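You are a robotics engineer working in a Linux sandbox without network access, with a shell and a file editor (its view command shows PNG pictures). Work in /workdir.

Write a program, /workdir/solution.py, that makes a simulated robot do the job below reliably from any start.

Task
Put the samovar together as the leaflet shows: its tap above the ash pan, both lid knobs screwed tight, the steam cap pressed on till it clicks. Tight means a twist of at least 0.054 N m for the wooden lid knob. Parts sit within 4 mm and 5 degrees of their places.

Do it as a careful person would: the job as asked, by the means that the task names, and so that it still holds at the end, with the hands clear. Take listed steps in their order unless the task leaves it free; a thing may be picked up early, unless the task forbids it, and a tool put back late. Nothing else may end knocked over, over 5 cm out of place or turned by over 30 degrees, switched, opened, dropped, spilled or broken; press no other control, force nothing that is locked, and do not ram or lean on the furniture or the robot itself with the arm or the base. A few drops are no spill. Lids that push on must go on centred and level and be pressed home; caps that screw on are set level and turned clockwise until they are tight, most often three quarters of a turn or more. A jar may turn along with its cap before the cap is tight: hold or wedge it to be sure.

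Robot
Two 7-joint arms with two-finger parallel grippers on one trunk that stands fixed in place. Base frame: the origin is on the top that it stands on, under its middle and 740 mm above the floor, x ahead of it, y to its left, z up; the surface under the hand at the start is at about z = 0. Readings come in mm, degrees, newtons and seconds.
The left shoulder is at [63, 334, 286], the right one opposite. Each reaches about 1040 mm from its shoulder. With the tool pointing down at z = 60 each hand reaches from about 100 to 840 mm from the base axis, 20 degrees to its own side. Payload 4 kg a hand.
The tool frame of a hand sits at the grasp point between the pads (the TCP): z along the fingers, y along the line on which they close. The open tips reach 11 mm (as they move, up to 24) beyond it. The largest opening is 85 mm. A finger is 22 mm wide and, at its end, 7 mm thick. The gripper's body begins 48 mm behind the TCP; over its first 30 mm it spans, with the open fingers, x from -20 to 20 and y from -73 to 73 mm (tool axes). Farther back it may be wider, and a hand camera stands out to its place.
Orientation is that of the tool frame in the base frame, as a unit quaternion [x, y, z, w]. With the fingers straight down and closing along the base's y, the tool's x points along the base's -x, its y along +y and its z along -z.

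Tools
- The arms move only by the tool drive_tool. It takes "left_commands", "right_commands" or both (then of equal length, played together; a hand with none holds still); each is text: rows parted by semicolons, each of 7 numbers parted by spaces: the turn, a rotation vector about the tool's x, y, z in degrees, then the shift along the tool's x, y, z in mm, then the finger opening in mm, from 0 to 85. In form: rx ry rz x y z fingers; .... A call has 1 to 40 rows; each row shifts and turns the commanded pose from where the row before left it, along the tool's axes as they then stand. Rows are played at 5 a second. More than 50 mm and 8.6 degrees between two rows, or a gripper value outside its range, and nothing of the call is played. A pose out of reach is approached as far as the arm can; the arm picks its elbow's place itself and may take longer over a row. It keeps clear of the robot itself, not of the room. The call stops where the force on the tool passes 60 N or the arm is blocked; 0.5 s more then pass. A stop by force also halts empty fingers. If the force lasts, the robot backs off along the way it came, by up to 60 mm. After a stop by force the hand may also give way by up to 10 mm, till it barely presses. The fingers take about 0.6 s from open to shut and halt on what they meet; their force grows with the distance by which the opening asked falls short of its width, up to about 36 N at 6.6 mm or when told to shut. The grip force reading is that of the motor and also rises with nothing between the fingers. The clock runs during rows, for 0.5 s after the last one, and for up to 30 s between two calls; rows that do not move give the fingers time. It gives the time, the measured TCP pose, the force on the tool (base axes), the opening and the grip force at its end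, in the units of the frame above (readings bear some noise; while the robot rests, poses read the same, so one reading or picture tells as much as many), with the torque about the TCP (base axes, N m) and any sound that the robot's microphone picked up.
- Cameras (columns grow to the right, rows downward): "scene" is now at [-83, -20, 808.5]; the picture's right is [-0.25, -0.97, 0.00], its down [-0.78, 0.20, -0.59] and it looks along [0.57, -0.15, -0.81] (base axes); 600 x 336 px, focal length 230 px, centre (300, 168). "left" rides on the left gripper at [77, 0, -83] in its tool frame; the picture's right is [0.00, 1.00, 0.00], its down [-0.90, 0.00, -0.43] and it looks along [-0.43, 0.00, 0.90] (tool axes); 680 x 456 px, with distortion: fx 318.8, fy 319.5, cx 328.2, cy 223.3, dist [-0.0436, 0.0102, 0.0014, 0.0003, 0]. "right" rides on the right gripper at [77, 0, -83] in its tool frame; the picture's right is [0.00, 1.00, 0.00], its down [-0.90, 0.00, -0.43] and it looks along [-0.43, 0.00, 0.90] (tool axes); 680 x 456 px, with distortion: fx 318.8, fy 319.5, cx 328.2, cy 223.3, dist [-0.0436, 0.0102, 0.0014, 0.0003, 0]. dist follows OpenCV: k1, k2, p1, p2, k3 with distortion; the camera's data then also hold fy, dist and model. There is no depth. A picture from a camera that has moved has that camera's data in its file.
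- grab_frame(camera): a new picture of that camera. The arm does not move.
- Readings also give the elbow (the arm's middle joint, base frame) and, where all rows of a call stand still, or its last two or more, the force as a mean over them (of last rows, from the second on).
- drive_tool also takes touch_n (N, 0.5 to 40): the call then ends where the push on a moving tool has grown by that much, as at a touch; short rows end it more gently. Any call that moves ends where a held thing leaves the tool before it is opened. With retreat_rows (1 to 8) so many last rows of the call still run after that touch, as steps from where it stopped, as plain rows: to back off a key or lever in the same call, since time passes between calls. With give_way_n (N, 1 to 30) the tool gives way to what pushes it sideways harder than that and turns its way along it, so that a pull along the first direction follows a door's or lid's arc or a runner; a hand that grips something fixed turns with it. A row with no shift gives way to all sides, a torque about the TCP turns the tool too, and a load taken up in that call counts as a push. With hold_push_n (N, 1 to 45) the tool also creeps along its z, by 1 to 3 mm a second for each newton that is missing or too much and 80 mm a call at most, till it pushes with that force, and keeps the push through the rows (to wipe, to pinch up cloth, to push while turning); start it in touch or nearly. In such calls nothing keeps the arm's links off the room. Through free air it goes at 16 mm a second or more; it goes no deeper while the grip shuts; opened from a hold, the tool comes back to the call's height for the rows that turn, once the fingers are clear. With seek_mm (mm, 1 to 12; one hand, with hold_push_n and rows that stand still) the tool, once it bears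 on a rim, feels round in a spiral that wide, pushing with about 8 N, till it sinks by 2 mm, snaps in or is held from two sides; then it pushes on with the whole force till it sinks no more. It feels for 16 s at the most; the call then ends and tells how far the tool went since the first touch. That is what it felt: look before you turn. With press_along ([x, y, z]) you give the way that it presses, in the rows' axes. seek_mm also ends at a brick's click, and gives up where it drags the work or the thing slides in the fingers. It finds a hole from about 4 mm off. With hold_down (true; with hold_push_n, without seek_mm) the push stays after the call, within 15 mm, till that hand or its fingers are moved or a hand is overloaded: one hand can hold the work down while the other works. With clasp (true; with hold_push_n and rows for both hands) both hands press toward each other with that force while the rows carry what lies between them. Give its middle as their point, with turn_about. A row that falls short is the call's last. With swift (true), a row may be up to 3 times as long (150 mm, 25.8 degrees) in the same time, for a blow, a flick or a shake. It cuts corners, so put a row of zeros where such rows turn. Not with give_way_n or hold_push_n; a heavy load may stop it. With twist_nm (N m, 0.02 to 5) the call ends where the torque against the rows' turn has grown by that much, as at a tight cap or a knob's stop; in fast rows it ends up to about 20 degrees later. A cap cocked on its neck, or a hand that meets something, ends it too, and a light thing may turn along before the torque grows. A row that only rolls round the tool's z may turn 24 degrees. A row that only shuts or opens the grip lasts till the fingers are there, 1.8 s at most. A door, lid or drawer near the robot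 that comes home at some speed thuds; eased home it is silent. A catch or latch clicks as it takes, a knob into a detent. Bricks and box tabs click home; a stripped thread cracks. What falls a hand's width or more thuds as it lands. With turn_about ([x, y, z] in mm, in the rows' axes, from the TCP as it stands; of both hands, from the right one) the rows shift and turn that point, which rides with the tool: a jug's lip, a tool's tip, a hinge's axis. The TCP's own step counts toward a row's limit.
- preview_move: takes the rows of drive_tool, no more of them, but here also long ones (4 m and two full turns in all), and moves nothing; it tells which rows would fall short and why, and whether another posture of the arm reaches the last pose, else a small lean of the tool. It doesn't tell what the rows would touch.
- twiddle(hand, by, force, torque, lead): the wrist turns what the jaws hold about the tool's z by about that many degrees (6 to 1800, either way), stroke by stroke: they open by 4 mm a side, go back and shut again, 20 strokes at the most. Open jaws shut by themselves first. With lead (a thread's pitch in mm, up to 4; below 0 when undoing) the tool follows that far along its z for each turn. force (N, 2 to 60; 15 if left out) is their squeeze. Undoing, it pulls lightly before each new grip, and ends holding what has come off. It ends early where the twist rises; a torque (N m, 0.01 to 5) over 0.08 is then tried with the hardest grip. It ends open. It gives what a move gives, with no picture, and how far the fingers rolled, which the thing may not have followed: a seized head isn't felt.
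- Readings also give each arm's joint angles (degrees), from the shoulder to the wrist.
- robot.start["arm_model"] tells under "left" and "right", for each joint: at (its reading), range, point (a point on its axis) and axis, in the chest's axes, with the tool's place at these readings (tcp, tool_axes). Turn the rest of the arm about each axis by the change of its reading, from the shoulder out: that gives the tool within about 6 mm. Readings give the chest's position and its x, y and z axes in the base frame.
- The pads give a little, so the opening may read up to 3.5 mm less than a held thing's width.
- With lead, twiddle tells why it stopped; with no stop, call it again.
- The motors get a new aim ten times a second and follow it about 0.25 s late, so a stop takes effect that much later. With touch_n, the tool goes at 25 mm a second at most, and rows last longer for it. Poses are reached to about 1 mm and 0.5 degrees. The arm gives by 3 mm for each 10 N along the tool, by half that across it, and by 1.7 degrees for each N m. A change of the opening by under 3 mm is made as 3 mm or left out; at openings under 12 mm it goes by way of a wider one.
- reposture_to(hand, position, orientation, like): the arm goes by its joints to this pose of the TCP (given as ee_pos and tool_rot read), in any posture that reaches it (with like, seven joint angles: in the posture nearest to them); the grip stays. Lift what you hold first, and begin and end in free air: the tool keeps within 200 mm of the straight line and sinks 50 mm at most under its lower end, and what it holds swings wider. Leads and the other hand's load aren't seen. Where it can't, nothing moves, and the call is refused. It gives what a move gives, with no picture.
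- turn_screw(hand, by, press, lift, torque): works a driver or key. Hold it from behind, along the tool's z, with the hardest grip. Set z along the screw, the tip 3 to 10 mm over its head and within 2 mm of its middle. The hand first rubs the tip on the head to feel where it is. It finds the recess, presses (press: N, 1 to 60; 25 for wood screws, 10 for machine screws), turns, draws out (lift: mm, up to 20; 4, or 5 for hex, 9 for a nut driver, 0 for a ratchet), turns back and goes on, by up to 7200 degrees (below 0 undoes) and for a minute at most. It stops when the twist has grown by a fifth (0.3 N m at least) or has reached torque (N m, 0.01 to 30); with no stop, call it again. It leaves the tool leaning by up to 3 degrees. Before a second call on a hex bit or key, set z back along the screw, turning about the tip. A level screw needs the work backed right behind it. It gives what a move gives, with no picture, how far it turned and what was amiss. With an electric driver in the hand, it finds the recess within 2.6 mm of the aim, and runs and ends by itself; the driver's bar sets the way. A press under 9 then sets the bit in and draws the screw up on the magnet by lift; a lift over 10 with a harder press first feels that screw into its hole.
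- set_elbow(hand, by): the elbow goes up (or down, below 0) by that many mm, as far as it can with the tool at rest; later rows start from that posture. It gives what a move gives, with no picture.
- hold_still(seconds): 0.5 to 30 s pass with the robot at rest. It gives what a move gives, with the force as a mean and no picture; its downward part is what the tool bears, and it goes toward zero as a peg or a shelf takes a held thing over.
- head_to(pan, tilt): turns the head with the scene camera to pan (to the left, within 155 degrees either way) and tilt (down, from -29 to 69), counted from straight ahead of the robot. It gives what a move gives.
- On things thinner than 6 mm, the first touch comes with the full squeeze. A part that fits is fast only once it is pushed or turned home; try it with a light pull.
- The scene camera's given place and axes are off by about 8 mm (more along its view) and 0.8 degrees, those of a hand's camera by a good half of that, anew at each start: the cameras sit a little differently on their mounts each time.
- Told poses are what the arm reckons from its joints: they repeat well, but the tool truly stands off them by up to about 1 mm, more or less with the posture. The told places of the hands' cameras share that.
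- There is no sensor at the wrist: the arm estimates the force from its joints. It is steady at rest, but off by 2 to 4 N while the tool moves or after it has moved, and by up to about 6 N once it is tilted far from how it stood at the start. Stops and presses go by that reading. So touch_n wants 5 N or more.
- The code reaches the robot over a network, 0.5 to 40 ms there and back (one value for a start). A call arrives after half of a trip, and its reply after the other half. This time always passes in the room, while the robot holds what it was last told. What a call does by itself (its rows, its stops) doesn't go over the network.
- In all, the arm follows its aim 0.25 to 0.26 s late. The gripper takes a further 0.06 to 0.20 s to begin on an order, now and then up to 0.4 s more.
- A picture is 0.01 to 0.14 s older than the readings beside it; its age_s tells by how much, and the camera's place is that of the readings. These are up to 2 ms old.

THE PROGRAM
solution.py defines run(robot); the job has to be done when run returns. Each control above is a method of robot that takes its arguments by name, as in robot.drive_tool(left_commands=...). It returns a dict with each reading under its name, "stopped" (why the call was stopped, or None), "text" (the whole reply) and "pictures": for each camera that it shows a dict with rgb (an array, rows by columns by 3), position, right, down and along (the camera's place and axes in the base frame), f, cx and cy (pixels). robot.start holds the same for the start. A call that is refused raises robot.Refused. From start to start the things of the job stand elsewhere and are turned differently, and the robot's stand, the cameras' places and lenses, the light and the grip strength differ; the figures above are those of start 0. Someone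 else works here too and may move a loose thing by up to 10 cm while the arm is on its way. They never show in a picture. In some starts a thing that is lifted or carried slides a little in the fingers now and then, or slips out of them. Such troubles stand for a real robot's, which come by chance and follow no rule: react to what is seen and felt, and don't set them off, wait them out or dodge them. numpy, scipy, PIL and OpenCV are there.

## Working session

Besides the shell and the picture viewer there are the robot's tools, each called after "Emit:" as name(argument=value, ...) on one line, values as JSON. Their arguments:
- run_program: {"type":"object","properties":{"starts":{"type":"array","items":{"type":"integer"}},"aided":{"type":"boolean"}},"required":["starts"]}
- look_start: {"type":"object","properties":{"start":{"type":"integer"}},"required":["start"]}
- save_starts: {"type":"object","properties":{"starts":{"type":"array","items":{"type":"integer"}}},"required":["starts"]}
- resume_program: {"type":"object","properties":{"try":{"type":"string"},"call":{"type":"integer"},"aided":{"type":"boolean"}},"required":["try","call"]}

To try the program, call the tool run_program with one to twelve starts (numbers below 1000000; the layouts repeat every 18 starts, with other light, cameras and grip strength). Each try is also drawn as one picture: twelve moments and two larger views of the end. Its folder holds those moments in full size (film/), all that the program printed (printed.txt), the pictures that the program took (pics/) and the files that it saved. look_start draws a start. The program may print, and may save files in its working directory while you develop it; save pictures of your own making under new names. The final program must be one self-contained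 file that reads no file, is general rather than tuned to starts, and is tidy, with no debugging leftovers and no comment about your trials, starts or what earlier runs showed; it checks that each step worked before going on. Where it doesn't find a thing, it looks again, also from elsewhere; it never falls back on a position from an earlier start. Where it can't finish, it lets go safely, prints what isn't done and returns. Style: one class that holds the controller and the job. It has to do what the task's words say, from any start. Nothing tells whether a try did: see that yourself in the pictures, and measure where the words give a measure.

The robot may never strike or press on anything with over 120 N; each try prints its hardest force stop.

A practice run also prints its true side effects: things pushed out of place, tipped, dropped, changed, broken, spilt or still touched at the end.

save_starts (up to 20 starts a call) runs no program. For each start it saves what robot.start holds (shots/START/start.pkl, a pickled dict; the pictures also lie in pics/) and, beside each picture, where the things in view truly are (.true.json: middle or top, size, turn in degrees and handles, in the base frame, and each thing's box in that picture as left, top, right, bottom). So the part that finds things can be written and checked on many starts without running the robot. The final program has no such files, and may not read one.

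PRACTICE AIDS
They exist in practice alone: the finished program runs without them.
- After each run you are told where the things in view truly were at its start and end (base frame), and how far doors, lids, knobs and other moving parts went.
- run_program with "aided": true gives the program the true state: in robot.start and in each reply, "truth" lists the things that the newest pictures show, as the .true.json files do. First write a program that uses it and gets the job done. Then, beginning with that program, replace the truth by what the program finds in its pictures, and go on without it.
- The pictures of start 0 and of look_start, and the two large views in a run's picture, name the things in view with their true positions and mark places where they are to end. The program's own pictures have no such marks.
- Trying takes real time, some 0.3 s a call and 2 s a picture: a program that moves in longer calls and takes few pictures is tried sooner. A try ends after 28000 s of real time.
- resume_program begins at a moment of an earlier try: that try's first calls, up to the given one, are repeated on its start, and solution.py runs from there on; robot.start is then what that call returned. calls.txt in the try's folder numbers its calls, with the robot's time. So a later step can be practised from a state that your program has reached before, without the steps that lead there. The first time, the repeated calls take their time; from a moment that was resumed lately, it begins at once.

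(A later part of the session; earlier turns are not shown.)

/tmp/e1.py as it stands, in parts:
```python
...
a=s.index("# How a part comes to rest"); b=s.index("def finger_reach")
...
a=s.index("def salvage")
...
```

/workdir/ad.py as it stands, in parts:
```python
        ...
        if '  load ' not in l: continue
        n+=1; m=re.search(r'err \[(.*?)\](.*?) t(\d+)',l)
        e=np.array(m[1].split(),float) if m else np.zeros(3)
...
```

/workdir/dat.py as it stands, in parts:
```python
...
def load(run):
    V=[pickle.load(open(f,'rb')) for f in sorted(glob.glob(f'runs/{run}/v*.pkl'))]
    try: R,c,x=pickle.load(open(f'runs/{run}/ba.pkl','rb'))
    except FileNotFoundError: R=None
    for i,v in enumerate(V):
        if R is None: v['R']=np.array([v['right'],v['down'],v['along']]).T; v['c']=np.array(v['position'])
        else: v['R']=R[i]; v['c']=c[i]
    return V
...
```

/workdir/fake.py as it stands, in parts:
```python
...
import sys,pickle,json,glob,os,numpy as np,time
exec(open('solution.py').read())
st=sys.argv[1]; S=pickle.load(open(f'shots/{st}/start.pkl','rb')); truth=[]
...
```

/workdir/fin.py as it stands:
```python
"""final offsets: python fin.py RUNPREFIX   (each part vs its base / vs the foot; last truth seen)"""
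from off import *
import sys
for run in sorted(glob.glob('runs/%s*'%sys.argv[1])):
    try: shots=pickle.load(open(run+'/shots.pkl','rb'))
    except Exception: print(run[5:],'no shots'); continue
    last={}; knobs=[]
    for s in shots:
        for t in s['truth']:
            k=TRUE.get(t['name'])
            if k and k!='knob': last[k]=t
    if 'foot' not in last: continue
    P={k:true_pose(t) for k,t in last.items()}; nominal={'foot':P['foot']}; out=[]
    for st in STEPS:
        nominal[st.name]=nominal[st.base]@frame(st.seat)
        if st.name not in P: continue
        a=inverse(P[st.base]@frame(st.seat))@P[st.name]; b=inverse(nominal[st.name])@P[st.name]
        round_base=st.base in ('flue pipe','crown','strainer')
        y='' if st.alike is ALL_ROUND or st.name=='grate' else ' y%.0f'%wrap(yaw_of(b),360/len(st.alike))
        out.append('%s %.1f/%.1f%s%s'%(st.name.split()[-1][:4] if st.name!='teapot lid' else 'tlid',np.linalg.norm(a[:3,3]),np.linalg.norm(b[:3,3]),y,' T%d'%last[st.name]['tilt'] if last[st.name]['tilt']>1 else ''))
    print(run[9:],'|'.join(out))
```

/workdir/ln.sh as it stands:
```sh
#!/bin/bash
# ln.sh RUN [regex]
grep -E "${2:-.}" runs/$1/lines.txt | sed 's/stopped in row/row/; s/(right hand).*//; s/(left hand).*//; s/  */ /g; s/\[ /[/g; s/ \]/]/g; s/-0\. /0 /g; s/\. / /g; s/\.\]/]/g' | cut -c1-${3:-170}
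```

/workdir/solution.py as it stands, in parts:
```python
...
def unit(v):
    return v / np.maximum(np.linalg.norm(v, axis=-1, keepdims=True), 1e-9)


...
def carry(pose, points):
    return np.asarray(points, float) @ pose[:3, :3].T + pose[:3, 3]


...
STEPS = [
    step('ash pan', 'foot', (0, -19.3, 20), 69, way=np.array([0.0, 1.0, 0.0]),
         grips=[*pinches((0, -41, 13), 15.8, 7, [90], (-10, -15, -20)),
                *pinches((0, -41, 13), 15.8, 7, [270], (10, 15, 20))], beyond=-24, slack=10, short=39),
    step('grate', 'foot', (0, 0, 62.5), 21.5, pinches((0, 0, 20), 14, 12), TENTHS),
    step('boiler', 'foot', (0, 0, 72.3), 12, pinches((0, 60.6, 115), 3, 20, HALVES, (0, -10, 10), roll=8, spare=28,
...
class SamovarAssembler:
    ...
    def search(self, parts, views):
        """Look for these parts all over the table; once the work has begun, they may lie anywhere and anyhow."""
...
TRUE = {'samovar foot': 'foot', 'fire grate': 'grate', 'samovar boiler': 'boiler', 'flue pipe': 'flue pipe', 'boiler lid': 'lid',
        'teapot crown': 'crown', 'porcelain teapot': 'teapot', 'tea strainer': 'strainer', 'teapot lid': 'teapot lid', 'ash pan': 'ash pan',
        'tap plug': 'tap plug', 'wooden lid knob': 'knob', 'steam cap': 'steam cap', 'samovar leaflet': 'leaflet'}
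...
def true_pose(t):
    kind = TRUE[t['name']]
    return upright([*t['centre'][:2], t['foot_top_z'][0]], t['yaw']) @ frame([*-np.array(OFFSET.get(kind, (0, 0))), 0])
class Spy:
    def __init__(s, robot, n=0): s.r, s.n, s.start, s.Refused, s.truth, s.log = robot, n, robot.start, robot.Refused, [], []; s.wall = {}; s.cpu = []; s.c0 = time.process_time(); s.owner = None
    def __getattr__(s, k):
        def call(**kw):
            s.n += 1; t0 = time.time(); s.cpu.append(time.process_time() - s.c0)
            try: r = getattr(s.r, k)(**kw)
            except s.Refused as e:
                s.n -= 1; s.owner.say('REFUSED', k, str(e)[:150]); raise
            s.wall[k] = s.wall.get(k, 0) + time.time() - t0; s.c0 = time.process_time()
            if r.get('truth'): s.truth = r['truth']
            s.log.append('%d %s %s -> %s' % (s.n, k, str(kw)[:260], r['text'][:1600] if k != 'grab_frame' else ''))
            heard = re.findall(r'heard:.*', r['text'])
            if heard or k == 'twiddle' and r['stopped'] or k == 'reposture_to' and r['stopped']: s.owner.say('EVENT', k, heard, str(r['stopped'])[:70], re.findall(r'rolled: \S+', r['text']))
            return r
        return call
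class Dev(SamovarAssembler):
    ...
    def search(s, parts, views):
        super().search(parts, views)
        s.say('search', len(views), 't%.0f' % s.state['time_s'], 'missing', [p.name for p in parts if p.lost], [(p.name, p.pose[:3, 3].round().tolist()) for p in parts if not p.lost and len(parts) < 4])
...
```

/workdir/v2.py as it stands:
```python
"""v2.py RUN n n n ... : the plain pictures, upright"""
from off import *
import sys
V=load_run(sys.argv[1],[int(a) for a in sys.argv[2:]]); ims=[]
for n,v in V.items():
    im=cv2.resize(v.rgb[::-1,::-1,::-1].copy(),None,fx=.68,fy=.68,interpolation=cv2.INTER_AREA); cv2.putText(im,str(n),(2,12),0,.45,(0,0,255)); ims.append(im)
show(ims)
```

View /workdir/pics/a.png

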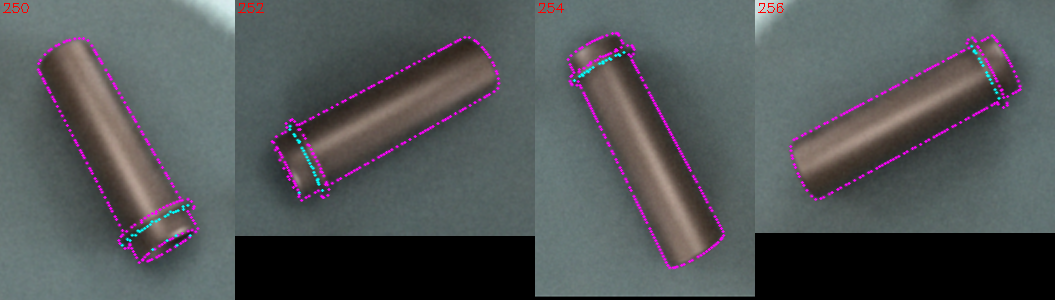

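```bash
cd /workdir && ./ln.sh 029_start218 "lid|pipe|SETBACK" 160 | tail -58 | head -44; python - <<'EOF'
import pickle
S=pickle.load(open('runs/029_start218/shots.pkl','rb')); last=None
for s in S:
    t=[(t['centre'],t['yaw'],t['tilt']) for t in s['truth'] if t['name']=='boiler lid']
    if t and t!=last: print(s['n'],t); last=t
print([s['n'] for s in S][-14:])
EOF
```

```text
246 SETBACK lid it slipped out of the fingers
255 search 4 t399 missing [] [('lid', [555.0, -127.0, 8.0])]
263 examine lid was 0 now 0 0.60/424 tilt 8 floor 2.1 cerr [-1.8 -0.9 -2] t11/8
263 PLAN lid t419 right gc 0.0 turn 0 spin 0 cost 16.5
268 reach_for lid 0.56/434 [1.7 0.2 -0] y2.3 t7.7 cerr [-0.1 -0.7 -2] t11/8
273 SETBACK lid there is no clear way
277 load lid 0.60/0.57/405 w50.0 [-0.1 0.1 -0.3] [-0.1 5 -0.3] ADOPT err [0.2 -0.6 7.8] -1.6 t5 lag [0.2 -0.5 -0.1]
283 down lid tilt 8 cerr [-0.8 0.1 -1] t11/8
283 PLAN lid t449 right gc 0.0 turn 0 spin 0 cost 17.2
286 reach_for lid 0.59/428 [0 -0.2 -0] y1.4 t7.8 cerr [-0.8 -0.1 -1.1] t11/8
291 SETBACK lid there is no clear way
295 load lid 0.58/0.60/407 w50.0 [-0.1 0 -0.1] [-0.1 5 -0.2] ADOPT err [0.3 -0.6 8.5] -1.5 t6 lag [-0.2 0.3 -0.1]
301 down lid tilt 8 cerr [-0.8 -0.2 -1.1] t11/8
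301 PLAN lid t473 right gc 0.0 turn 0 spin 0 cost 29.2
304 reach_for lid 0.59/431 [0 -0.2 -0] y1.0 t7.9 cerr [-0.8 -0.5 -1.2] t11/8
309 SETBACK lid there is no clear way
313 load lid 0.54/0.60/413 w50.0 [-0.1 0 -0.2] [-0.2 3.5 -0.1] ADOPT err [0 -1 9.4] -0.6 t6 lag [-0.1 0.5 0.1]
319 down lid tilt 8 cerr [0.2 -1.2 -1.2] t11/8
319 PLAN lid t497 right gc 0.0 turn 0 spin 0 cost 77.0
322 reach_for lid 0.59/432 [0.1 0.1 -0] y0.6 t8.1 cerr [0.2 -1.1 -1.2] t11/8
327 SETBACK lid there is no clear way
331 load lid 0.59/0.56/402 w50.0 [0.1 0 -0] [0.1 4.7 -0.3] ADOPT err [-0.8 -0.6 8.2] -1.5 t6 lag [0.1 0 0.1]
337 down lid tilt 8 cerr [-0.5 -0.6 -1.2] t11/8
337 PLAN lid t521 right gc 0.0 turn 0 spin 0 cost 270.1
340 reach_for lid 0.61/425 [0 -0.8 0] y1.2 t8.2 cerr [-0.6 -1.4 -1.2] t11/8
345 SETBACK lid there is no clear way
349 load lid 0.58/0.48/410 w50.0 [0 -0.1 -1.3] [0.1 2 0.3] cerr [0.3 -0.6 -0.9] t6/8 lag [-0.3 0.4 -0.4]
355 down lid tilt 8 cerr [0 -0.2 -1.3] t11/8
355 PLAN lid t544 right gc 0.0 turn 0 spin 0 cost 1036.5
358 reach_for lid 0.59/428 [-0.3 -0.2 -0] y-0.3 t8.3 cerr [-0.3 -0.4 -1.3] t11/8
363 SETBACK lid there is no clear way
367 load lid 0.54/0.60/407 w50.0 [0 0 -0] [-0.1 3.7 -0.1] ADOPT err [-0.4 -1.2 9] -0.8 t6 lag [-0.4 0.2 0.3]
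373 down lid tilt 8 cerr [-0.4 -0.6 -1.2] t11/8
373 PLAN lid t567 right gc 0.0 turn 0 spin 0 cost 4109.5
376 reach_for lid 0.60/435 [0 0 0] y0.5 t8.4 cerr [-0.4 -0.7 -1.2] t11/8
381 SETBACK lid there is no clear way
385 load lid 0.59/0.59/402 w50.0 [0 0 0.1] [-0.2 7.1 -0] ADOPT err [-0.2 -0.2 4.5] -1.3 t4 lag [-0.5 0.1 -0.3]
391 down lid tilt 8 cerr [-0.2 -0.5 -1.3] t11/8
391 PLAN lid t591 right gc 0.0 turn 0 spin 0 cost 16397.8
394 reach_for lid 0.60/435 [0.1 -0.3 0.1] y0.9 t8.4 cerr [-0.1 -0.8 -1.2] t11/8
399 SETBACK lid there is no clear way
403 load lid 0.57/0.62/406 w50.0 [-0.2 -0.1 0.1] [0.1 3.4 -0] ADOPT cerr [0.1 -0.6 -1.5] t7/5 lag [0 0.2 0.1]
409 down lid tilt 8 cerr [0 -0.6 -1.3] t11/8
409 PLAN lid t615 right gc 0.0 turn 0 spin 0 cost 65549.4
8 [([443.0, 16.0, 19.0], 90.0, 0)]
249 [([556.0, -126.0, 22.0], 86.0, 11)]
272 [([556.0, -126.0, 21.0], 86.0, 11)]
277 [([556.0, -126.0, 46.0], 86.0, 5)]
283 [([557.0, -127.0, 21.0], 86.0, 11)]
295 [([556.0, -127.0, 46.0], 86.0, 6)]
301 [([557.0, -127.0, 21.0], 86.0, 11)]
308 [([557.0, -127.0, 21.0], 85.0, 11)]
313 [([556.0, -127.0, 46.0], 85.0, 6)]
319 [([556.0, -126.0, 21.0], 85.0, 11)]
326 [([557.0, -127.0, 21.0], 85.0, 11)]
331 [([557.0, -127.0, 46.0], 85.0, 6)]
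337 [([557.0, -127.0, 21.0], 85.0, 11)]
344 [([557.0, -128.0, 21.0], 85.0, 11)]
349 [([557.0, -128.0, 46.0], 85.0, 6)]
355 [([557.0, -128.0, 21.0], 85.0, 11)]
367 [([557.0, -128.0, 46.0], 85.0, 6)]
373 [([557.0, -128.0, 21.0], 85.0, 11)]
385 [([558.0, -128.0, 46.0], 85.0, 4)]
391 [([557.0, -128.0, 21.0], 85.0, 11)]
403 [([557.0, -128.0, 46.0], 84.0, 7)]
409 [([557.0, -128.0, 21.0], 84.0, 11)]
416 [([557.0, -128.0, 21.0], 85.0, 11)]
421 [([557.0, -128.0, 46.0], 84.0, 7)]
427 [([557.0, -128.0, 21.0], 85.0, 11)]
439 [([557.0, -128.0, 46.0], 84.0, 6)]
445 [([557.0, -128.0, 21.0], 85.0, 11)]
457 [([557.0, -128.0, 46.0], 84.0, 6)]
463 [([557.0, -128.0, 21.0], 85.0, 11)]
[403, 409, 412, 416, 421, 427, 430, 434, 439, 445, 448, 452, 457, 463]
```

View /workdir/runs/029_start218/film.png

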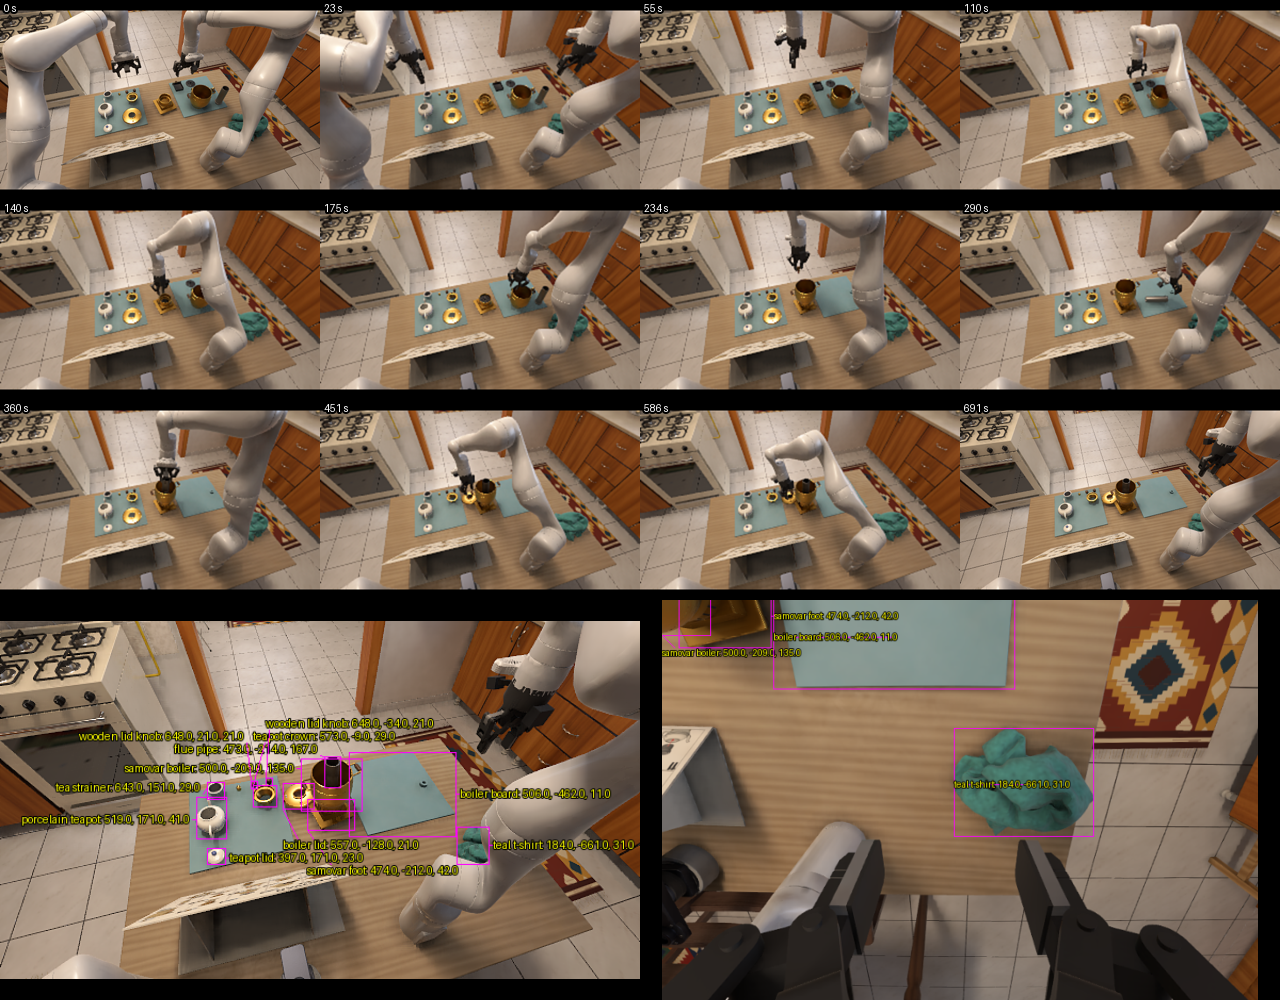

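```bash
cd /workdir && grep -h "ash pan\|PLAN foot\|down foot" runs/029_start*/lines.txt | grep " in \|confirm\|foot\|SETB" | cut -c1-130; ./ln.sh 029_start216 "boiler" 150 | head -30; ./ln.sh 029_start217 "knob" 150 | head -24
```

```text
69  in ash pan pecks 1 [26.2 -0.8  1.7] F [-0.1, -0.2, -1.5]
75 confirm ash pan 0.55/62 [-1.  -0.1  0. ] y-0.7 t0.4 err [-0.1 -0.2  0. ] -1.0 t0
67  in ash pan pecks 1 [25.9 -1.7  2.3] F [-0.2, -0.9, -0.2]
73 confirm ash pan 0.60/68 [-0.  -0.4 -0.3] y-0.3 t0.7 err [ 1.1 -0.4 -0.3] -0.7 t0
68  in ash pan pecks 1 [25.5  3.5  2.4] F [2.8, 2.2, -0.8]
74 confirm ash pan 0.54/69 [-0.  -0.5 -0.1] y-0.7 t0.5 err [-0.4  0.5 -0.1] -1.6 t0
68  in ash pan pecks 1 [25.1 -3.2  2. ] F [2.9, -0.8, -0.5]
74 confirm ash pan 0.53/64 [-1.  -0.5  0.2] y0.2 t0.4 err [-1.   0.4  0.2] -0.2 t0
68  in ash pan pecks 1 [25.6 -0.5  2.2] F [-0.1, 0.6, -0.7]
74 confirm ash pan 0.53/65 [-1.  -0.3  0.1] y-0.1 t0.3 err [-0.5 -0.1  0.1] -0.8 t0
68  in ash pan pecks 1 [23.9  8.8  1.5] F [0.8, 1.7, -0.9]
74 confirm ash pan 0.66/64 [-0.1 -0.3 -0.2] y0.2 t0.5 err [-0.1  0.4 -0.2] 0.0 t0
69  in ash pan pecks 1 [ 20.8 -13.9   1.3] F [-2.0, -0.3, -2.7]
75 confirm ash pan 0.66/65 [-0.2 -0.2 -0.1] y-0.1 t0.2 err [-0.1 -0.1 -0.1] 0.1 t0
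68  in ash pan pecks 1 [ 21.6 -13.6   1.5] F [-0.8, 0.8, 1.3]
74 confirm ash pan 0.59/65 [-0.4 -0.1 -0.2] y-0.3 t0.6 err [-1.2 -0.4 -0.2] -0.2 t0
67  in ash pan pecks 1 [24.3 -7.3  2.2] F [-1.8, -0.9, -0.9]
73 confirm ash pan 0.58/67 [-0.4  0.1 -0.3] y-0.4 t0.6 err [-0.9  0.3 -0.3] -0.6 t0
69  in ash pan pecks 1 [25.3  4.6  2.2] F [-0.7, 0.9, -1.4]
75 confirm ash pan 0.67/65 [-0.2 -0.2 -0.3] y0.0 t0.6 err [-0.7 -0.6 -0.3] -0.4 t0
68  in ash pan pecks 1 [25.2  1.8  1.7] F [0.9, -1.7, -1.0]
74 confirm ash pan 0.60/65 [-1.  -0.1  0.2] y-0.0 t0.4 err [-0.4 -0.8  0.2] -0.1 t0
78  in ash pan pecks 1 [ 20.7 -14.5   1.3] F [-0.8, -0.4, -2.5]
84 confirm ash pan 0.63/63 [ 0.1  0.2 -0.2] y-0.3 t0.6 err [ 1.2  0.6 -0.2] -0.2 t0
96 PLAN boiler t170 right gc 0.0 turn 0 spin 1 cost 9.3
100 reach_for boiler 0.67/635 [-1 0 -0.1] y-0.1 t0.0 err [-0.5 0.1 -0.1] -0.0 t0
109 load boiler 0.11/0.57/447 w5.5 [0 0 0.4] [0.1 0.2 -0.2] cerr [23.3 5.7 42.6] t17/0 lag [0.5 -0.9 -0]
111 load boiler 0.27/0.57/588 w4.0 [-0.3 0.1 16.2] [-0.1 -4.6 -0.1] err [6.5 0.5 33.8] -1.9 t3 lag [0.4 -0.1 -0.6]
111 SETBACK boiler it has turned in the fingers
124 search 4 t213 missing [] [('boiler', [426.0, -347.0, 8.0])]
131 examine boiler was 0 now 0 0.70/1143 tilt 0 floor 8.0 err [-0.3 0.5 0] 0.7 t0
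131 PLAN boiler t229 right gc 0.0 turn 0 spin 1 cost 9.7
134 reach_for boiler 0.67/529 [-0.5 0 -0.3] y0.4 t0.0 err [-0.8 0.5 -0.3] 1.1 t0
143 load boiler 0.60/0.54/384 w4.0 [0.1 0.1 3.1] [-0.2 0.2 -0.1] ADOPT err [-0.4 -1.2 0.2] 0.5 t0 lag [0.1 0.4 -0.2]
145 load boiler 0.59/0.54/388 w4.0 [-0.1 0 0.6] [0.1 0.2 -0.1] err [-0.5 -1 1] 0.6 t0 lag [-0.3 -0.1 0.2]
147 load boiler 0.56/0.54/387 w4.0 [0 0.1 0.5] [0 0.2 -0.2] err [0.2 0.1 0.5] 0.1 t0 lag [0.4 -0.7 -0.2]
150 load boiler 0.56/0.54/389 w4.0 [-0.1 0.1 0.5] [0 0.2 -0.1] err [-0.4 -0.6 1.1] 0.1 t0 lag [0.4 -0.8 -0.8]
150 in boiler pecks 1 [0 0 5.8] F [-1.3, 1.7, -4.4]
153 confirm boiler 0.00/0 [0 0 0] y0.0 t0.0 err [1.6 -0.7 0.3] 0.1 t0
161 review boiler 0.63/1068 [-0.9 1.1 -0.3] y-0.4 t0.4 err [0.8 0.5 -0] -0.3 t0
161 review boiler 0.62/1067 [-0.9 1 -0.1] y-0.6 t0.0 err [0.5 -0.1 0.2] 0.0 t0
161 REVIEW t268 boiler 0.4/0
169 inspect boiler 0.64/1182 [0 0.3 -0.9] y-0.4 t0.1 err [0.4 0.1 -0.1] -0.4 t0
184 bring boiler 0.53/736 [0 -0.2 -0.2] y-0.0 t0.0 err [0.4 0 0.1] -0.4 t0
209 bring boiler 0.74/976 [-0.1 -0.1 -0.1] y0.4 t0.0 err [0.3 -0.2 0.2] -0.0 t0
234 bring boiler 0.62/596 [0 0.6 -0.2] y-0.2 t0.0 err [0.4 0.4 0.1] -0.2 t0
435 review boiler 0.58/581 [0.7 -0.2 0.4] y-5.6 t0.1 err [0.4 -0.1 0.7] 0.1 t0
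435 review boiler 0.57/595 [1 -0.7 -0] y-5.2 t0.0 err [0.5 -0.3 0.3] 0.4 t0
435 REVIEW t950 boiler -5.0/-6 tap plug -4.6/-6 lid -8.2/-9
435 TURN boiler -5.0
438 reach_for boiler 0.41/144 [-0.5 -0.3 0] y-0.1 t0.0 err [0 -0.5 0.3] 0.2 t0
464 review boiler 0.59/616 [0.6 0.6 0.7] y-0.8 t0.2 err [0 0 1] -0.4 t0
464 review boiler 0.54/611 [0.8 0.5 -0] y-0.3 t0.0 err [0 -0.3 0.3] 0.2 t0
464 REVIEW t994 boiler -0.3/-1 tap plug -0.1/-1 lid -0.3/-1
234 PLAN left knob t348 right gc 0.0 turn 150 spin 0 cost 11.1
238 reach_for left knob 0.75/40 [-1.1 0 -0] y0.0 t0.0 err [-1.1 -0.1 -0] t0
246 load left knob 0.84/0.70/26 w19.7 [0 0.2 0.2] [-0.2 -0.1 0] err [-0.9 0.7 -0.3] t1 lag [-0.2 -0.2 0.1]
248 load left knob 0.55/0.70/24 w19.7 [0 0 12.6] [-0.1 -6.7 0] ADOPT cerr [-0.3 0.4 -13] t1/7 lag [0.1 0.6 -0.1]
251 load left knob 0.47/0.70/24 w19.7 [-6 0.1 -0.2] [-0.2 -0.9 -0] cerr [-0.5 -0.2 -13.5] t8/0 lag [-0.1 -0.2 1.1]
254 load left knob 0.31/0.70/16 w19.7 [-0.6 0 -7.6] [0 -18 -0] cerr [-0.6 -0.6 -12.9] t8/0 lag [-0.1 -0.1 1.1]
254 SETBACK left knob nothing bears it
260 load left knob 0.53/0.70/25 w19.7 [-6 0.1 -0.3] [-0.3 -0.9 -0] ADOPT cerr [-5.5 2.5 -14.1] t8/1 lag [0 -0.2 0.4]
266 down left knob tilt 0 cerr [-1.1 11.4 2.8] t90/0
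266 PLAN left knob t388 right gc 0.0 turn 30 spin 180 cost 11.2
269 reach_for left knob 0.28/36 [2.7 -7.9 -0] y0.3 t0.1 cerr [1.6 3.4 2.8] t90/0
269 SETBACK left knob it is not where it was
281 search 4 t409 missing [] [('left knob', [650.0, -32.0, 18.0])]
288 examine left knob was 90 now 90 0.71/96 tilt 90 floor 8.0 cerr [0.2 0.2 0.4] t90/90
288 PLAN left knob t423 right gc 4.2688682810876344e-08 turn 0 spin 0 cost 12.9
292 reach_for left knob 0.65/49 [-0.3 -0.3 -0] y0.9 t90.0 cerr [0.1 -0.2 0.4] t90/90
302 load left knob 0.87/0.77/27 w19.2 [-0.2 0.1 -0.2] [-0.1 1.9 0] cerr [-0.5 0 0] t90/90 lag [-0.2 0.1 0.3]
308 down left knob tilt 90 cerr [-0.7 0.1 0.4] t90/90
320 examine left knob was 90 now 90 0.74/95 tilt 90 floor 8.0 cerr [0.1 0.3 0.4] t90/90
320 PLAN left knob t486 left gc 3.8104076400856504 turn 0 spin 330 cost 16.1
324 reach_for left knob 0.84/48 [-0.2 0 -0.1] y1.0 t90.0 cerr [-0.3 0.3 0.3] t90/90
334 load left knob 0.90/0.80/27 w19.2 [0 -0.1 -0] [0 -1 0] err [-0.1 -0.5 0.3] t0 lag [0.4 -0.4 -0.3]
340 down left knob tilt 0 err [-0.7 -0.9 0] t0
340 PLAN left knob t520 right gc 0.0 turn 210 spin 180 cost 14.4
```

```bash
cd /workdir && python fin.py 029 | cut -c1-200; cat xb.py
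```

```text
start205 pan 0.4/0.4 y0|grat 0.5/0.5|boil 1.7/1.7 y0|plug 0.5/2.0 y-2|pipe 0.7/1.0|lid 1.7/0.3 y-1|cap 0.6/0.5|crow 1.0/0.2|teap 1.3/1.4 y-1|stra 1.7/1.0|tlid 1.2/1.7
start209 pan 1.3/1.3 y0|grat 0.5/0.5|boil 2.5/2.5 y-1|plug 0.4/1.9 y0|pipe 1.2/1.4|lid 1.1/1.4 y1|cap 0.7/1.3|crow 1.0/2.2|teap 1.1/1.7 y2|stra 1.1/2.2|tlid 0.7/2.4
start211 pan 0.7/0.7 y0|grat 1.1/1.1|boil 1.3/1.3 y-1|plug 1.0/2.1 y0|pipe 0.9/1.4|lid 1.5/1.0 y0|cap 0.8/0.5|crow 0.2/1.4|teap 1.1/2.5 y0|stra 1.0/3.2|tlid 0.7/3.3
start212 pan 0.7/0.7 y1|grat 1.1/1.1|boil 240.7/240.7 y-135 T66|plug 73.8/340.5 y24 T68|pipe 352.3/393.3|lid 282.2/280.3 y8|cap 256.4/381.4|crow 596.5/296.4|teap 191.3/442.6 y98|stra 131.4/471.5|tlid 
start213 pan 0.4/0.4 y0|grat 1.1/1.1|boil 2.0/2.0 y-1|plug 0.8/2.8 y0|pipe 252.5/253.6 T92|lid 297.7/297.4 y-1|cap 256.4/397.7|crow 462.3/308.0|teap 191.3/459.6 y89|stra 131.4/484.8|tlid 249.2/510.9
start214 pan 0.4/0.4 y0|grat 0.5/0.5|boil 1.5/1.5 y-1|plug 0.4/0.2 y-1|pipe 0.7/2.0|lid 1.5/2.3 y1|cap 0.8/1.5|crow 0.2/2.0|teap 0.4/2.3 y0|stra 1.9/2.8|tlid 0.7/3.0
start215 pan 0.5/0.5 y0|grat 0.5/0.5|boil 1.5/1.5 y-1|plug 0.7/1.0 y-2|pipe 0.6/2.0|lid 0.5/1.0 y0|cap 0.5/1.1|crow 1.0/1.0|teap 1.3/2.3 y0|stra 2.2/2.8|tlid 1.2/2.4
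start216 pan 0.4/0.4 y0|grat 1.1/1.1|boil 1.2/1.2 y-1|plug 0.7/0.9 y-1|pipe 0.4/1.0|lid 1.2/1.4 y-1|cap 0.5/2.1|crow 1.0/0.2|teap 1.7/1.8 y0|stra 2.0/3.6|tlid 0.7/3.7
start217 pan 0.6/0.6 y0|grat 1.1/1.1|boil 1.5/1.5 y0|plug 0.6/1.9 y-2|pipe 0.6/1.0|lid 0.5/2.0 y-1|cap 0.8/1.9|crow 0.2/1.0|teap 0.4/1.1 y-1|stra 1.2/2.0|tlid 1.2/2.4
start218 pan 1.1/1.1 y0|grat 0.5/0.5|boil 1.9/1.9 y-1|plug 0.8/2.6 y0|pipe 0.8/2.2|lid 229.8/229.1 y-15 T11|cap 241.3/415.4|crow 316.8/315.2|teap 191.0/461.5 y80|stra 130.5/493.1|tlid 249.2/506.3
start219 pan 0.4/0.4 y0|grat 0.5/0.5|boil 1.7/1.7 y-1|plug 1.0/1.8 y-1|pipe 0.9/1.0|lid 1.7/0.3 y0|cap 0.5/0.2|crow 0.2/1.0|teap 0.4/1.2 y-1|stra 1.1/2.0|tlid 1.2/3.1
start221 pan 1.0/1.0 y0|grat 0.5/0.5|boil 1.8/1.8 y0|plug 0.5/1.4 y-1|pipe 1.1/1.0|lid 1.1/1.0 y-1|cap 0.9/2.5|crow 0.2/1.0|teap 1.5/2.4 y0|stra 0.4/2.2|tlid 1.2/2.2
import random
class TimeUp(Exception): pass
class Slipper(Dev):
    due = None; victims = []
    def take(s, plan):
        super().take(plan); name = plan.step.name; s.due = None
        if name in s.victims and tilt_of(s.held.part.pose) < 10 and s.held.part.pose[2, 3] < 15:
            s.victims.remove(name); s.due = s.rng.uniform(40, 450)
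    def insert(s, step, spin):
        s.due = None; return super().insert(step, spin)
    def set_down(s, spot):
        s.due = None; return super().set_down(spot)
    def slip(s, hand, poses):
        s.due = None; w = min(85, s.held.width + 14); name = s.held.part.name
        rows = [[*turn_of(inverse(a) @ b), *(inverse(a) @ b)[:3, 3], w if k >= len(poses) - 3 else 0] for k, (a, b) in enumerate(zip(poses, poses[1:]))] + [[0] * 6 + [w]] * 3
        s.state = s.robot.drive_tool(**{hand + '_commands': ';'.join(' '.join('%.3f' % v for v in r) for r in rows)}); s.aim[hand] = s.tool(hand)
        s.say('FORCED SLIP', name, (poses[max(len(poses) - 2, 0)] @ s.held.pose)[:3, 3]); s.opening[hand] = 0; Dev.drive(s, hand, [np.eye(4)])
        s.let_go_known = True; held = s.held; s.let_go(); s.lose(held.part, 'it slipped out of the fingers (forced)')
    def reposture(s, hand, pose, angles, halvings=2):
        if s.held and s.due is not None:
            qs = np.linspace(s.state[hand + '_joint angles'], angles, 200); keep = [(qs[0], arm_at(hand, qs[0])[0])]
            for q in qs[1:]:
                P = arm_at(hand, q)[0]
                if distance(P, keep[-1][1]) > 18 or np.linalg.norm(turn_of(inverse(P) @ keep[-1][1])) > 6: keep.append((q, P))
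            far = np.cumsum([0] + [distance(a[1] @ s.held.pose, b[1] @ s.held.pose) for a, b in zip(keep, keep[1:])])
            if far[-1] > s.due and len(keep) > 2:
                k = min(int(np.searchsorted(far, s.due)) + 1, len(keep) - 1); j = max(k - 4, 0); s.due = None
                if j: super().reposture(hand, keep[j][1], keep[j][0].tolist())
                s.slip(hand, [p for q, p in keep[j:k + 1]])
            s.due -= far[-1]
        return super().reposture(hand, pose, angles, halvings)
    def drive(s, hand, steps, **options):
        if s.held and s.due is not None and not options:
            poses = list(accumulate([s.aim[hand], *steps], np.matmul)); far = np.cumsum([0] + [distance(a, b) for a, b in zip(poses, poses[1:])])
            if far[-1] > s.due and len(steps) > 2: s.slip(hand, poses[:int(np.searchsorted(far, s.due)) + 2])
            s.due -= far[-1]
        return super().drive(hand, steps, **options)
    def recover(s):
        if s.state['time_s'] > CAP: raise TimeUp
        super().recover()
CAP = 1250
def experiment(d):
    d.__class__ = Slipper
    d.rng = rng = random.Random(int(abs(d.state['right_ee_pos'][0] * 10 + d.state['left_ee_pos'][1] * 7 + d.state['left_ee_pos'][0] * 1000)))
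    d.survey(); role = int(d.foot.pose[0, 3] / 3) % 2; names = [st.name for st in STEPS]
    d.victims = (rng.sample(names[:2], 1) + rng.sample(names[2:7], 2) + rng.sample(names[9:], 1)) if role else rng.sample(names[6:], 1)
    d.say('ROLE', role, d.victims); print('role', role, d.victims)
    try:
        for step in STEPS:
            if role and step.kind == 'knob' or not d.parts[step.base].seated: continue
            if d.state['time_s'] > CAP: raise TimeUp
            try:
                d.persist(step.name, partial(d.put_on, step)); d.undone.remove(step.name)
                if step.name in ('right knob', STEPS[-1].name) or d.is_crooked(step): d.persist('alignment', d.square_up)
            except DeadEnd as e:
                d.say('DEADEND', e); print('DEADEND', e)
    except TimeUp: print('time up')
    d.finish(); print('undone', d.undone)
```

```bash
cd /workdir && cat > t40.py <<'EOF'
"""errors of load and base at insertion, in the tool frame (x = camera side)"""
import pickle,glob,re,numpy as np,collections
exec(open('solution.py').read().split('class Spy')[0])
R=collections.defaultdict(list)
for run in sorted(glob.glob('runs/02[89]_start*')):
    S={s['n']:s for s in pickle.load(open(run+'/shots.pkl','rb'))}; L=open(run+'/lines.txt').read().split('\n'); base=None
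    for i,l in enumerate(L):
        m=re.match(r'(\d+) bring (.*?) \d\.\d\d.*err \[(.*?)\]',l)
        if m: base=np.array(m[3].split(),float); T=S[int(m[1])]['tool']; k=i; load=None
        m=re.match(r'(\d+)  in (.*?) pecks',l)
        if m and base is not None:
            ld=[re.search(r' err \[(.*?)\]',x) for x in L[k+1:i] if ' load ' in x]; name=m[2].replace('left ','').replace('right ','')
            if not ld or not ld[0]: continue
            ld=np.array(ld[0][1].split(),float); a=np.array([unit(T[:2,0]),unit(T[:2,1])])
            st=[s for s in STEPS if s.name==m[2]][0]; later=[s for n,s in S.items() if n>int(m[1])+2]
            fin=None
            for s in later:
                tp={TRUE.get(t['name']):t for t in s['truth']}
                if st.kind in tp and st.kind!='knob' and st.base in tp and m[2] in s['seated']:
                    fin=(true_pose(tp[st.kind])[:2,3]-carry(true_pose(tp[st.base]),st.seat)[:2]); break
            R[name].append([*(a@base[:2]),*(a@ld[:2]),*(a@fin if fin is not None else [np.nan]*2)])
for k,v in R.items():
    v=np.array(v); print('%-11s'%k,len(v),'base err',v[:,:2].mean(0),'load err',v[:,2:4].mean(0),'final',np.nanmean(v[:,4:],0),'sd',np.nanstd(v[:,4:],0))
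EOF
python t40.py 2>/dev/null
```

```text
ash pan     22 base err [-0.3  0. ] load err [-0.2  0.2] final [-0.1  0. ] sd [0.7 0.6]
grate       22 base err [-0.4  0.1] load err [0.1 0.1] final [-0.1 -0.3] sd [0.5 0.5]
boiler      22 base err [0.  0.3] load err [0.5 0.1] final [-0.8  0.2] sd [0.7 0.9]
tap plug    22 base err [0.7 0. ] load err [0.6 0.3] final [ 0.6 -0.1] sd [0.4 0.6]
flue pipe   20 base err [0.3 0.2] load err [0.2 0.2] final [0.3 0.1] sd [0.6 0.5]
lid         19 base err [0.3 0.1] load err [0.4 0.3] final [ 0.2 -0. ] sd [0.5 0.5]
steam cap   19 base err [-0.2  0.2] load err [0.3 0.3] final [ 0. -0.] sd [0.4 0.4]
knob        38 base err [-0.4  0.3] load err [-0.2  0.2] final [nan nan] sd [nan nan]
crown       19 base err [-0.   0.3] load err [0.2 0.3] final [-0.   0.2] sd [0.5 0.6]
teapot      19 base err [-0.5  0.2] load err [-0.2  0.2] final [-0.3  0. ] sd [0.8 0.7]
strainer    19 base err [-0.5  0.7] load err [0.2 0.2] final [-1.2  0.4] sd [0.7 0.5]
teapot lid  19 base err [-0.1  0.3] load err [0.3 0.3] final [-0.2  0.1] sd [0.4 0.8]
```

```bash
cd /workdir && cat v1.py; python v2.py 029_start217 246 248 251 254; grep -h ADOPT runs/02[89]_start*/lines.txt | grep -v "lid 0.5[0-9]/0.[56]" | cut -c1-125
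```

```text
"""v1.py RUN part n n n ... : zoomed overlays of the logged poses"""
from off import *
import sys
run,name=sys.argv[1:3]; ns=[int(a) for a in sys.argv[3:]]; V=load_run(run,ns); ims=[]
for n in ns:
    v=V[n]; s=v.s; P=dict(s['poses'])
    if s['held']: P[s['held']]=s['tool']@s['inhand']
    names=[k for k in P if P[k] is not None and (k==name or np.linalg.norm((P[k]-P[name])[:2,3])<100)]
    items=[(body_of(kind_of(k)),P[k]) for k in names]
    a=overlay(v,items,names.index(name),340,30); b=overlay(v,[items[names.index(name)]],0,340,30)
    px=project(v,carry(P[name],body_of(kind_of(name)).rows[:,:3])); 
    import copy
    ims.append(a)
    idx,w=shown_edges(v,*items[names.index(name)],[x for k,x in zip(names,items) if k!=name]); Q=project(v,carry(P[name],body_of(kind_of(name)).rows[idx,:3]))
    if len(Q):
        lo=Q.min(0)-30; hi=Q.max(0)+30; k=340/(hi-lo).max()
        ims.append(cv2.warpAffine(v.rgb[...,::-1].copy(),np.array([[-k,0,hi[0]*k],[0,-k,hi[1]*k]]),tuple(((hi-lo)*k).astype(int).tolist()),flags=cv2.INTER_CUBIC))
show(ims)
254  load left knob 0.59/0.69/28 w20.1 [ 0.2 -0.  -0. ] [0.2 5.5 0. ] ADOPT err [-0.  -1.4  0.1]  t0  lag [ 0.   0.1 -0.2]
110  load boiler 0.44/0.60/437 w3.5 [-0.1 -0.   4.6] [ 0.1 -1.   0.1] ADOPT err [-2.1  0.3  1.9] 3.2 t1  lag [-0.2 -0.1 -0.3]
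201  load flue pipe 0.70/0.68/214 w41.8 [ 0.1  0.  13.1] [ 0.1 -0.1  0. ] ADOPT err [-0.2 -0.5 -0. ]  t0  lag [-1.   0.2  0.2
324  load left knob 0.61/0.71/30 w20.5 [ 0.1 -0.  -0.5] [ 0.1  2.4 -0. ] ADOPT err [-0.2  0.3 -0.2]  t0  lag [0. 0. 0.]
419  load right knob 0.73/0.61/23 w19.4 [-0.1 -0.   1.2] [-0.  -2.5 -0. ] ADOPT err [-0.3 -0.4  1.3]  t1  lag [-0.1 -0.2  0.3
259  load left knob 0.92/0.58/26 w20.3 [-0.2  0.1 -0.1] [-0.2 -2.4 -0. ] ADOPT err [ 0.3 -0.7 -0.3]  t0  lag [0.2 0.6 0.1]
74  load ash pan 0.56/0.70/51 w15.5 [ 0. -0. -0.] [ 0.1  2.3 -0.1] ADOPT err [ 0.4 -0.6  2.6] -0.2 t3 stop lag [ 0.1  0.  -2.
271  load left knob 0.84/0.63/26 w20.9 [-0.2 -0.   0.2] [ 0.2 -2.9  0. ] ADOPT err [-0.9  0.2  0.1]  t0  lag [-0.3  0.3 -0.5]
270  load lid 0.68/0.72/402 w49.9 [0.1 0.2 3.3] [ 0.  -0.2  0.1] ADOPT err [-0.5 -0.4  1.1] 0.3 t0  lag [-0.  -0.   0.3]
256  load left knob 0.62/0.74/26 w19.1 [-0.1  0.1 -1.6] [-0.2  0.3 -0. ] ADOPT err [-0.6  0.3 -0.3]  t0  lag [0. 0. 0.]
328  load right knob 0.70/0.65/31 w19.6 [ 0.   0.  -1.6] [ 0.2  2.  -0. ] ADOPT err [0.5 0.8 0.5]  t2  lag [ 0.6  0.4 -0.1]
437  load crown 0.64/0.65/283 w76.4 [ 0.1 -0.2 -1.5] [ 0.1  0.6 -0. ] ADOPT err [0.3 0.7 0.2]  t0 stop lag [0.3 0.4 0. ]
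455  load teapot 0.61/0.64/348 w8.1 [ 0.3  0.1 -1.1] [ 0.  -3.3  0.2] ADOPT err [0.2 2.6 4. ] -0.4 t2  lag [-0.3  0.3  0.4]
75  load ash pan 0.69/0.69/67 w16.0 [ 0.1 -0.2 -0.2] [0.2 2.6 0.4] ADOPT err [0.7 0.1 2.4] 0.2 t3  lag [-0.7 -0.4 -2.3]
120  load ash pan 0.50/0.69/66 w16.0 [ 0.1  0.1 -0.9] [ 0.1  8.7 -0.4] ADOPT cerr [ 1.5  1.  -4.6] t2/8  lag [ 0.6  1.  -0.5]
125  load ash pan 0.59/0.69/65 w16.0 [ 0.   0.  -1.6] [ 0.1  2.7 -0.1] ADOPT err [ 1.3 -0.3  1.1] -0.8 t1  lag [ 0.1  1.  -1.
108  load boiler 0.61/0.60/454 w4.0 [-0.1 -0.1  2.6] [ 0.2 -0.1 -0.2] ADOPT err [1.4 0.4 0.6] -0.7 t0  lag [ 0.1 -0.2 -0.1]
194  load flue pipe 0.74/0.68/197 w41.2 [-0.3  0.2  7.1] [ 0.3 -0.1 -0. ] ADOPT err [ 0.3  0.4 -0.6]  t0  lag [-0.2 -0.  -0.2
273  load left knob 0.90/0.65/24 w19.2 [-0.1 -0.1 -2.1] [ 0.  -0.2  0. ] ADOPT err [-0.1  0.2 -1.3]  t1  lag [-0.   0.1  0.2]
189  load boiler 0.45/0.46/423 w3.8 [ 4.8 -0.   0.4] [ 0.  -1.8 -0.2] ADOPT err [ 1.9 -0.4  3.4] 2.8 t0  lag [ 0.3 -0.4  0.4]
143  load boiler 0.60/0.54/384 w4.0 [0.1 0.1 3.1] [-0.2  0.2 -0.1] ADOPT err [-0.4 -1.2  0.2] 0.5 t0  lag [ 0.1  0.4 -0.2]
248  load left knob 0.55/0.70/24 w19.7 [-0.   0.  12.6] [-0.1 -6.7  0. ] ADOPT cerr [ -0.3   0.4 -13. ] t1/7  lag [ 0.1  0.6 
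260  load left knob 0.53/0.70/25 w19.7 [-6.   0.1 -0.3] [-0.3 -0.9 -0. ] ADOPT cerr [ -5.5   2.5 -14.1] t8/1  lag [-0.  -0.2 
361  load left knob 0.86/0.55/25 w20.8 [-0.1 -0.  -0.1] [ 0.1 -2.3  0. ] ADOPT err [-0.3 -0.1 -0. ]  t0  lag [-0.1  0.1 -0.1]
277  load lid 0.60/0.57/405 w50.0 [-0.1  0.1 -0.3] [-0.1  5.  -0.3] ADOPT err [ 0.2 -0.6  7.8] -1.6 t5  lag [ 0.2 -0.5 -0.1]
218  load flue pipe 0.73/0.63/206 w42.0 [ 0.   0.1 12.9] [ 0.3  0.1 -0. ] ADOPT err [ 1.6 -0.2 -0.7]  t0  lag [0.6 0.1 0. ]
```

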